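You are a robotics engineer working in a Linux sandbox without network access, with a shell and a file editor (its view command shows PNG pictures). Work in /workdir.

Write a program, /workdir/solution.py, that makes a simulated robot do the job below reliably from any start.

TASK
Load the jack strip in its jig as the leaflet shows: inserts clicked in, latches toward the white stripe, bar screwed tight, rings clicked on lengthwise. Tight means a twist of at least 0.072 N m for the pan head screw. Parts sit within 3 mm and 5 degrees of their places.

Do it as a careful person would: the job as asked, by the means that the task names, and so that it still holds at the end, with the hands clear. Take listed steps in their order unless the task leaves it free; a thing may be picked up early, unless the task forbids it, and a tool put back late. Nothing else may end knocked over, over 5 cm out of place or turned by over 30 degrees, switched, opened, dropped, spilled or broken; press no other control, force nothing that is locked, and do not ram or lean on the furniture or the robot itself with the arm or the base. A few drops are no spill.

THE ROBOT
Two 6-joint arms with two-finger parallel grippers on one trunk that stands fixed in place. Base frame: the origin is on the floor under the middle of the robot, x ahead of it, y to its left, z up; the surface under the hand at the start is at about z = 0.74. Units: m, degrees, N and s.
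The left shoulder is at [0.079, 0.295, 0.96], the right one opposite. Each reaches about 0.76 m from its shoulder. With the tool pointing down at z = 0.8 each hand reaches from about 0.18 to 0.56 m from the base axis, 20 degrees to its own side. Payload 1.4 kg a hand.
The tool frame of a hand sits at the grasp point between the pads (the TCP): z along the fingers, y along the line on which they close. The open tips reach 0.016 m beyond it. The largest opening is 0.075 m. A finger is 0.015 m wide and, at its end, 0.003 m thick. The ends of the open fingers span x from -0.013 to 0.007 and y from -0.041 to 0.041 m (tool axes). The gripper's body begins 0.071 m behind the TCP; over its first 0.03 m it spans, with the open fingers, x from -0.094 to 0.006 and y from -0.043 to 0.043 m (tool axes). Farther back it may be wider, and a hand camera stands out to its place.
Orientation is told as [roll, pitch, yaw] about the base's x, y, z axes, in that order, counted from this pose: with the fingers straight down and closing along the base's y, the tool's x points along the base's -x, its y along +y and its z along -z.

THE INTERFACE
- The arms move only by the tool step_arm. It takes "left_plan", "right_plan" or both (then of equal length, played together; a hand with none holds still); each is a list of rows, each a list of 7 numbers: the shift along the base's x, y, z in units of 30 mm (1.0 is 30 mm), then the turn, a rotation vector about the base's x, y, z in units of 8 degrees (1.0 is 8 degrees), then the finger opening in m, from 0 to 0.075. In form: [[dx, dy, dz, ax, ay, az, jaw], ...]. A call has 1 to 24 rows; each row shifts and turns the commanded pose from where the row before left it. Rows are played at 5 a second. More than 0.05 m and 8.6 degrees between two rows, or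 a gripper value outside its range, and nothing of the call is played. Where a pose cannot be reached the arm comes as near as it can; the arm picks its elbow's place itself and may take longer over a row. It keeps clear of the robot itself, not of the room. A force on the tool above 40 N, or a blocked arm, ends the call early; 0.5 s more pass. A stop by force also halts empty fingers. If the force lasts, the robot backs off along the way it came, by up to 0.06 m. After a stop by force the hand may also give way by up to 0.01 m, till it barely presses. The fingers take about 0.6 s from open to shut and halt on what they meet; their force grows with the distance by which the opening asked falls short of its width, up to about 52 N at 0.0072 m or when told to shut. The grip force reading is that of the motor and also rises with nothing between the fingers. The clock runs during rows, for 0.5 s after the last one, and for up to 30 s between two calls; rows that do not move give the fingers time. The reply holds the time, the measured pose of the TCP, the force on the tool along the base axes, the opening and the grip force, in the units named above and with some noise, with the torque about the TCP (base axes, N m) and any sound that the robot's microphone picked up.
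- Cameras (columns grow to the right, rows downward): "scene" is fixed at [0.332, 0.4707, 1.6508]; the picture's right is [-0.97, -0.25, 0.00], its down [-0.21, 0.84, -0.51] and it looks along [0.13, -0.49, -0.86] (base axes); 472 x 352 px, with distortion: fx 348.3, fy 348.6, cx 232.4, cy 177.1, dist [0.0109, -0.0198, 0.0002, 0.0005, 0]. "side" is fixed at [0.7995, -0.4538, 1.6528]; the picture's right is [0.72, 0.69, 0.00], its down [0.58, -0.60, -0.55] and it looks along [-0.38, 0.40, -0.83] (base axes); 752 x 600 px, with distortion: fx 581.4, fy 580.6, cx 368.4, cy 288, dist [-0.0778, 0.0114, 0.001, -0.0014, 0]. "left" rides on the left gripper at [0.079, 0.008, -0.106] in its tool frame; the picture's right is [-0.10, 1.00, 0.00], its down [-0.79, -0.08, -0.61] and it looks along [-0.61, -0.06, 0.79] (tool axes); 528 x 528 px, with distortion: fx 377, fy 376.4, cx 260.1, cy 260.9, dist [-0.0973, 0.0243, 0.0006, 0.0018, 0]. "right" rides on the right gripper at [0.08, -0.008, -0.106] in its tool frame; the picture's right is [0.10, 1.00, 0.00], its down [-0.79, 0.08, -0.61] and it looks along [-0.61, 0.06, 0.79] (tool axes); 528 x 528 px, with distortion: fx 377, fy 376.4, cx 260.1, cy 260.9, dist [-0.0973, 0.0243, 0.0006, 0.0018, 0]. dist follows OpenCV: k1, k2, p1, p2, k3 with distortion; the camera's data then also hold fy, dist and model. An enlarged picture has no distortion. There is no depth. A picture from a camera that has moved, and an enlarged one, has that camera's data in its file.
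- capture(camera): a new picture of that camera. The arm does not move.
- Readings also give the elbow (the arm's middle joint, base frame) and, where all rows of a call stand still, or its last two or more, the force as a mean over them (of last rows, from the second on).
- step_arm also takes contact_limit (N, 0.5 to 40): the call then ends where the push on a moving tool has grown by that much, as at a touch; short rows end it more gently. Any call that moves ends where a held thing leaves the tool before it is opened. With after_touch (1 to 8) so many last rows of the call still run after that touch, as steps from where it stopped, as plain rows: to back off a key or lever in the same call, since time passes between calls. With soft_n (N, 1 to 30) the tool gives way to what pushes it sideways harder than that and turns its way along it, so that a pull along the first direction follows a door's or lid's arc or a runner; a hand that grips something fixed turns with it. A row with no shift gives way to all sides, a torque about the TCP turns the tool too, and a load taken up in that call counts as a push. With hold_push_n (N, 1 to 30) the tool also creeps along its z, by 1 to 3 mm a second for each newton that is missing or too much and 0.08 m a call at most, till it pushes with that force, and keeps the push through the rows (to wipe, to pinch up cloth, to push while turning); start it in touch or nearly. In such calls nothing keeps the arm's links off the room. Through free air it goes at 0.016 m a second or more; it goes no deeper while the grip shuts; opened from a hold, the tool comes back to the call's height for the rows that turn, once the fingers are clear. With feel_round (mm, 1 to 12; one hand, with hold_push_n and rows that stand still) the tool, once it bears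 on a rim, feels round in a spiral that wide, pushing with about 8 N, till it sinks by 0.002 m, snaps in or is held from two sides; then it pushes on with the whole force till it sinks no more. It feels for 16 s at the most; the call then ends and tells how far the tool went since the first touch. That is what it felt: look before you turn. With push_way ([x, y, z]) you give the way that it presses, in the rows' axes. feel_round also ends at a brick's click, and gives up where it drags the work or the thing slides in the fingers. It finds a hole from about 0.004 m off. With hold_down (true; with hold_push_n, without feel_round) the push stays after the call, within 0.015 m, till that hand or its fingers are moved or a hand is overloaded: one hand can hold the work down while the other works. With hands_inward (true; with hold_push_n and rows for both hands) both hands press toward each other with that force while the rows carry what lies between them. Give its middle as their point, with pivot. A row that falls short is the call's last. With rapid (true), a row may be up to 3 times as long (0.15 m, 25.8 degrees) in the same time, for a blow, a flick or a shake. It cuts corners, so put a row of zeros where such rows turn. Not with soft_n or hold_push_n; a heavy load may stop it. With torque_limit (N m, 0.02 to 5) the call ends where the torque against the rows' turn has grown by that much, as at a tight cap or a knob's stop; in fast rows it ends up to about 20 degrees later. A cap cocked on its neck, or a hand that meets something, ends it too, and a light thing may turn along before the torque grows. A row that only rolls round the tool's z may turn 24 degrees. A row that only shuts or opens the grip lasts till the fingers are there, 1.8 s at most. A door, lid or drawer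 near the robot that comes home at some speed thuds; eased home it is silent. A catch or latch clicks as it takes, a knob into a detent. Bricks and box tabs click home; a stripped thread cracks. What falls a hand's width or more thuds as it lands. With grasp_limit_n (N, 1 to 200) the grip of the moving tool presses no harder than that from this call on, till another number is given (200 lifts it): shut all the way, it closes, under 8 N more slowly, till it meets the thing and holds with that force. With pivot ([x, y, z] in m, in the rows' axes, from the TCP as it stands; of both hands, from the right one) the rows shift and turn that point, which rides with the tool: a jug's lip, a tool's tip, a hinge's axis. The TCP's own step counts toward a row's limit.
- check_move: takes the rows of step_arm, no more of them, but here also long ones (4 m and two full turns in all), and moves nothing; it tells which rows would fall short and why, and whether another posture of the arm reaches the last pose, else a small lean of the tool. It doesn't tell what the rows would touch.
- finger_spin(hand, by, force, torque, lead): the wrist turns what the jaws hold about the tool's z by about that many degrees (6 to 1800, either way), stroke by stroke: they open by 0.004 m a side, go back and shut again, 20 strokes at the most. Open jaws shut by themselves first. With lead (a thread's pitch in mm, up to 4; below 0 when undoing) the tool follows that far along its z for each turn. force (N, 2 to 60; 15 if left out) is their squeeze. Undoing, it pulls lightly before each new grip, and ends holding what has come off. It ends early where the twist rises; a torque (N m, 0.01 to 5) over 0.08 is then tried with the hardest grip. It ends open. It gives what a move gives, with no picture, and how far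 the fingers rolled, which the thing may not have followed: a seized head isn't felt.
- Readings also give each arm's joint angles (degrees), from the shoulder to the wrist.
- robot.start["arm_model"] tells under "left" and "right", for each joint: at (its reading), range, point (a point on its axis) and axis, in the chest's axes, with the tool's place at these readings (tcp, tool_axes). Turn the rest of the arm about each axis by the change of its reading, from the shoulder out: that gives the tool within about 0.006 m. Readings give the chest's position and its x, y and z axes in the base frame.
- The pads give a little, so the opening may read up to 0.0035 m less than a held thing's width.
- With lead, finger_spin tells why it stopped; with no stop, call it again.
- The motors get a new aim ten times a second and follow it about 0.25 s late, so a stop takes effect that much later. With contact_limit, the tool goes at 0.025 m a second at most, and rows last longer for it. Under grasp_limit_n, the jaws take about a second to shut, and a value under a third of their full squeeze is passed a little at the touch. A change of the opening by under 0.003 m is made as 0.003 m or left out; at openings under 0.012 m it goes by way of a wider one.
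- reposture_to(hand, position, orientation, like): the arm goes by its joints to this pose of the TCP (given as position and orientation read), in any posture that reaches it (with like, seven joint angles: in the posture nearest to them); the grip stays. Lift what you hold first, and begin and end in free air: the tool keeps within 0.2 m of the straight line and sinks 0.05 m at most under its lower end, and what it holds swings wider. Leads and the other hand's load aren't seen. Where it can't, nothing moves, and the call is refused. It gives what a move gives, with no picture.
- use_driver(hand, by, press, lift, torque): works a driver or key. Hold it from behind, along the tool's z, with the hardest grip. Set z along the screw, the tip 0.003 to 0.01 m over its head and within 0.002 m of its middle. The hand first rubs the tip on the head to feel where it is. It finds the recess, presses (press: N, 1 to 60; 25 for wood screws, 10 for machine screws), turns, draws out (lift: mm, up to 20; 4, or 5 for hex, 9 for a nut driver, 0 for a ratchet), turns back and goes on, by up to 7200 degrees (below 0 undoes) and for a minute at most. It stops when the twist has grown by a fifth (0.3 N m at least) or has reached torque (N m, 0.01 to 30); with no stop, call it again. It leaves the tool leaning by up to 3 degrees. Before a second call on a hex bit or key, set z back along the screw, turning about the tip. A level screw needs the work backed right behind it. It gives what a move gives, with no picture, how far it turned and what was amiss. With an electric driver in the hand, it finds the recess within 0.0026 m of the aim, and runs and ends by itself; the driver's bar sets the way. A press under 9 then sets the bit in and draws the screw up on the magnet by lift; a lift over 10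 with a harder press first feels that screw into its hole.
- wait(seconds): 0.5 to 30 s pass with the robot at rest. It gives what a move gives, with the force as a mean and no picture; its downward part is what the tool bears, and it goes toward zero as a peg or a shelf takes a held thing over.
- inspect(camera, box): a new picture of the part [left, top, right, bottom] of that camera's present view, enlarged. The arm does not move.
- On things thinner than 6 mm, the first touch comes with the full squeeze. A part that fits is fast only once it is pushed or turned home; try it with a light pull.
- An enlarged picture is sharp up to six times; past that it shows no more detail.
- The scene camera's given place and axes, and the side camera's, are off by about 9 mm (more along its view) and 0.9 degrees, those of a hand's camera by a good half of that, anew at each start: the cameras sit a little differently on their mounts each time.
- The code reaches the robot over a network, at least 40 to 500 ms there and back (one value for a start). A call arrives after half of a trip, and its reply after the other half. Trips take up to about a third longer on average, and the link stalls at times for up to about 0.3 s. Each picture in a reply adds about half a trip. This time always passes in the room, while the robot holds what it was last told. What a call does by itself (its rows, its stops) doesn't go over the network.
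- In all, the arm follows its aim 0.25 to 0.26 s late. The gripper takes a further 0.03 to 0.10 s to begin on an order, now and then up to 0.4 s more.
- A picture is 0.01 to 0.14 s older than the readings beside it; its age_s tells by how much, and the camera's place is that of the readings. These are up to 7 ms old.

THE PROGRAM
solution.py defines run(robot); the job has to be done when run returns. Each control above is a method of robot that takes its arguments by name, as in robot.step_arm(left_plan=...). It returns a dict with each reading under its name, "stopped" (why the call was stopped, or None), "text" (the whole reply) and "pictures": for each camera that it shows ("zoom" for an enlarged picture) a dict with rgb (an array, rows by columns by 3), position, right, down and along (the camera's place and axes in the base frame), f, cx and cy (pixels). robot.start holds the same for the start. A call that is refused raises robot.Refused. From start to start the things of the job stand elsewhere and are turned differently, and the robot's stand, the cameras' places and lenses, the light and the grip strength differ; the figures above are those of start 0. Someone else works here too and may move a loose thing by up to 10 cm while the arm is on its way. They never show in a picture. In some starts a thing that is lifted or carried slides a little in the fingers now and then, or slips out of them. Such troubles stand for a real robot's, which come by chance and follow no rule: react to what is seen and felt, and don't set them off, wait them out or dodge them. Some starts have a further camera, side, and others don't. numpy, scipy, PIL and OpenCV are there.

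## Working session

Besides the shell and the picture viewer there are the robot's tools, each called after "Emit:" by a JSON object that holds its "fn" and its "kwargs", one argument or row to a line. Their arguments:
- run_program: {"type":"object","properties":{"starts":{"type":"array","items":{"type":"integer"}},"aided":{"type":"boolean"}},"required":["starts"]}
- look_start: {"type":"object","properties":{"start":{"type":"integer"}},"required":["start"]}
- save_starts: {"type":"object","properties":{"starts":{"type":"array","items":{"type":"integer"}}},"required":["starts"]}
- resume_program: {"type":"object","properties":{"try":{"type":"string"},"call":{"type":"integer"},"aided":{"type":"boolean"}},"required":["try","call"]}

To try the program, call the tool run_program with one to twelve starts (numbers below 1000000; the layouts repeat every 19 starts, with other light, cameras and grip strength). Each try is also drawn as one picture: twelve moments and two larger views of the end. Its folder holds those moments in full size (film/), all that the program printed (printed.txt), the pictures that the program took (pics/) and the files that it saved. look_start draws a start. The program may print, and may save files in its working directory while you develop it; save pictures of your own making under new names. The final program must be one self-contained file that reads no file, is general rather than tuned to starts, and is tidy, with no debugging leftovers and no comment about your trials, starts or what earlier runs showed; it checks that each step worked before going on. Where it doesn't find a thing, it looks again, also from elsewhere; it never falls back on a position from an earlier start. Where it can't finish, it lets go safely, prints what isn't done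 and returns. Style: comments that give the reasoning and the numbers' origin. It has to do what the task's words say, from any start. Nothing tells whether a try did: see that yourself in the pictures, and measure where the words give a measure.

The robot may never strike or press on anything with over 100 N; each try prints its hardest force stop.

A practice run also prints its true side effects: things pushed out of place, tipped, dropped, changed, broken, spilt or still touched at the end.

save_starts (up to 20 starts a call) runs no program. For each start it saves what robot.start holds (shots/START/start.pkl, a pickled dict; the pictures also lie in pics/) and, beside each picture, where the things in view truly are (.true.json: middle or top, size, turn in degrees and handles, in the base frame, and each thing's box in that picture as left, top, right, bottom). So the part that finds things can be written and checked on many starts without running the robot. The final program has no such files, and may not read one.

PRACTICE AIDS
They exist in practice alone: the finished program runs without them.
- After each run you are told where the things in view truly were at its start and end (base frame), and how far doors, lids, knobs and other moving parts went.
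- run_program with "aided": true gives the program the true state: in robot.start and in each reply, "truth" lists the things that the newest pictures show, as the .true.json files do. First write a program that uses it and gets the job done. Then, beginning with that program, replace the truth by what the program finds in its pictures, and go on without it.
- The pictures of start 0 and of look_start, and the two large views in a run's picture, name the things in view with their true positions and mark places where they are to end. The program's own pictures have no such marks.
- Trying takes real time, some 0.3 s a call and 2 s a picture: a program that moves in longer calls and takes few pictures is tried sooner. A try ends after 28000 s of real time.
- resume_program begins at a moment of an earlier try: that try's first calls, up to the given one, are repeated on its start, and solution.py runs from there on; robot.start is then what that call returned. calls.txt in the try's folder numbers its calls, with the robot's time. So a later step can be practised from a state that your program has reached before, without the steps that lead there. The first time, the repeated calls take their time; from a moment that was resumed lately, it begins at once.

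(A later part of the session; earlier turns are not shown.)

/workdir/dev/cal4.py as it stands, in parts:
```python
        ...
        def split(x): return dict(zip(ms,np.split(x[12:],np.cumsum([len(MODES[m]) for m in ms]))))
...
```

View /workdir/pics/m.png

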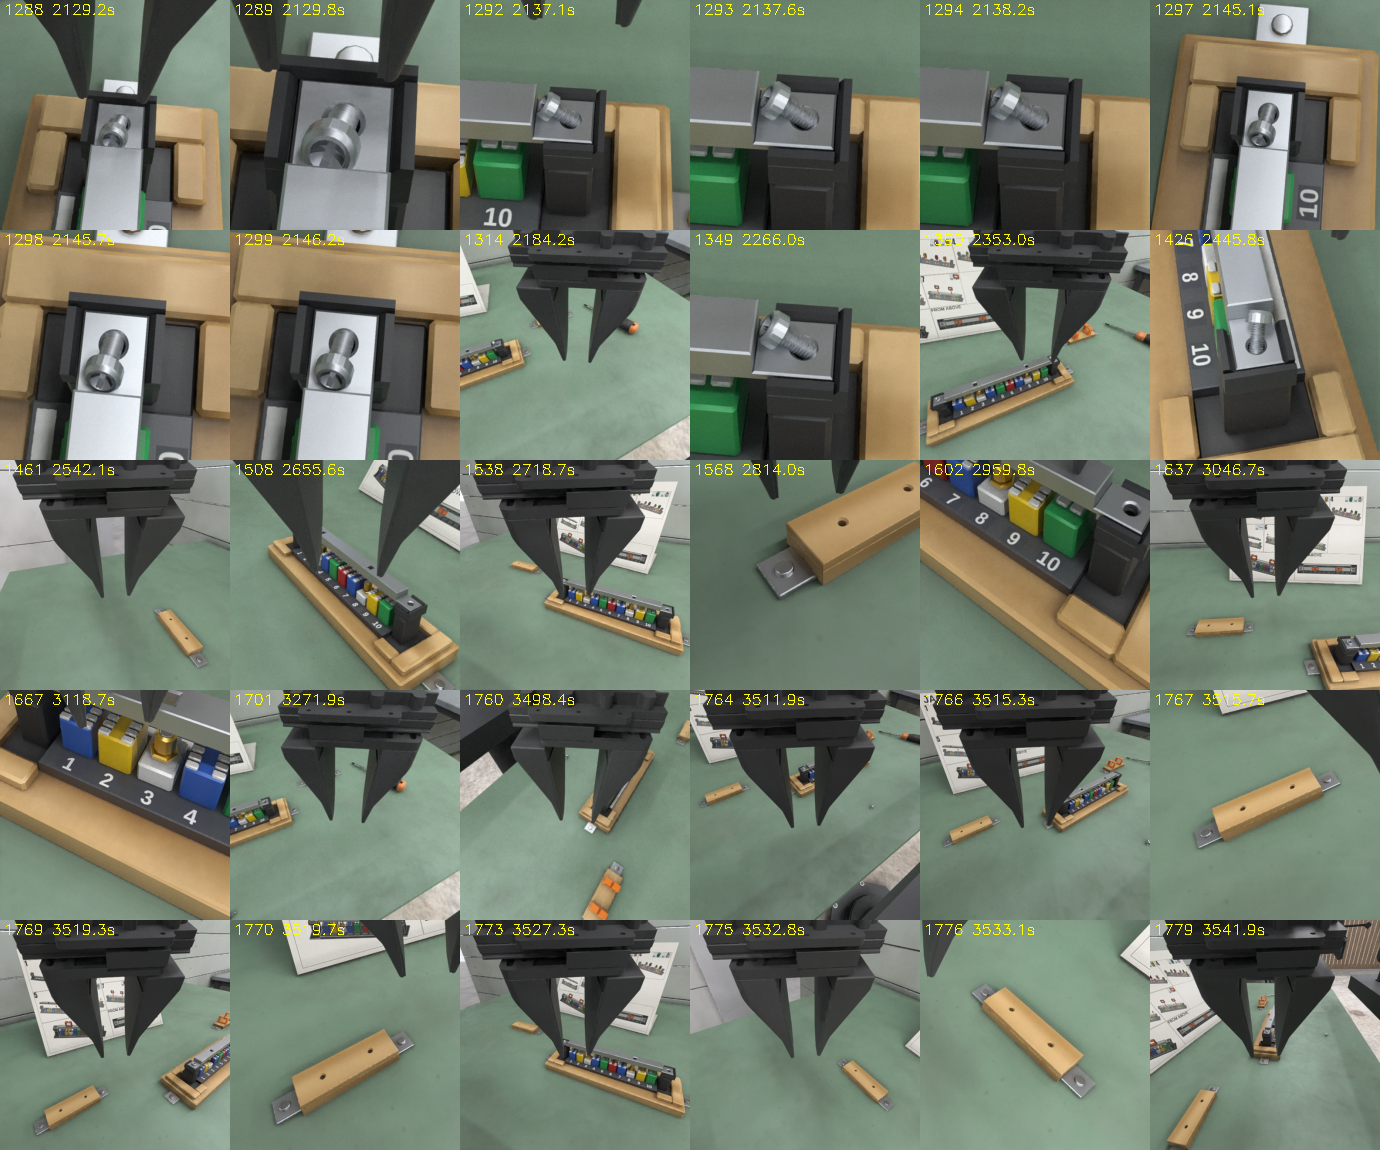

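```bash
cd /workdir && sed -n 1478,1510p runs/042_start115/calls.txt | tr '\n' ';' && python3 - <<'EOF'
import glob,os,cv2,numpy as np,json
d='runs/042_start115'
L=[l.split() for l in open(d+'/calls.txt')]
z=[int(l[0]) for l in L if l[3]=='inspect']
f=sorted(glob.glob(d+'/pics/*_zoom.png'),key=lambda f:int(os.path.basename(f).split('_')[0]))
pick=[1481,1483,1484,1488,1491,1783,1785,1790,1800,1804,1818,1828]+[c for c in z if c<2226][-3:]+z[-3:]
ims=[]
for c in pick:
    im=cv2.resize(cv2.imread(f[z.index(c)]),(230,230),interpolation=cv2.INTER_AREA)[::-1,::-1].copy()
    cv2.putText(im,'%d %ss'%(c,L[c-1][1]),(3,14),0,.5,(0,255,255),1);ims.append(im)
cv2.imwrite('pics/m.png',np.vstack([np.hstack(ims[i:i+6]) for i in range(0,len(ims),6)]))
EOF
cmp solution.py old/final_042.py && cmp solution.py runs/042_start115/solution.py && echo same
```

```text
1478 2585.7 s step_arm;1479 2585.8 s inspect;1480 2586.5 s inspect;1481 2587.2 s inspect;1482 2609.5 s step_arm;1483 2609.6 s inspect;1484 2610.9 s inspect;1485 2613.2 s step_arm;1486 2614.2 s step_arm;1487 2615.0 s step_arm;1488 2615.2 s inspect;1489 2617.8 s step_arm;1490 2619.4 s step_arm;1491 2619.5 s inspect;1492 2626.1 s step_arm;1493 2629.9 s step_arm;1494 2630.9 s step_arm;1495 2632.1 s step_arm;1496 2633.5 s step_arm;1497 2634.3 s step_arm;1498 2635.6 s step_arm;1499 2636.3 s reposture_to;1500 2642.0 s step_arm;1501 2644.6 s step_arm;1502 2645.8 s step_arm;1503 2647.2 s step_arm;1504 2648.0 s step_arm;1505 2649.2 s step_arm;1506 2650.0 s reposture_to;1507 2655.5 s step_arm;1508 2655.6 s inspect;1509 2663.2 s step_arm;1510 2664.2 s step_arm;same
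```

View /workdir/pics/m.png

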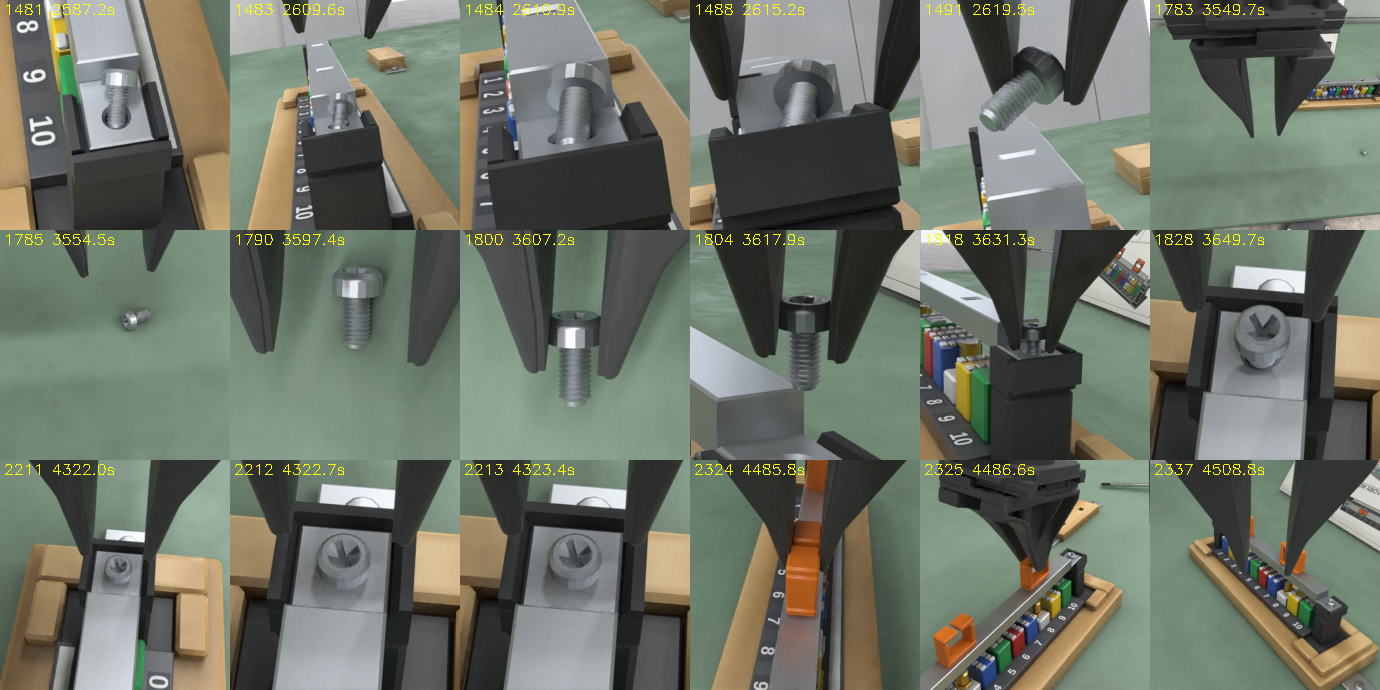

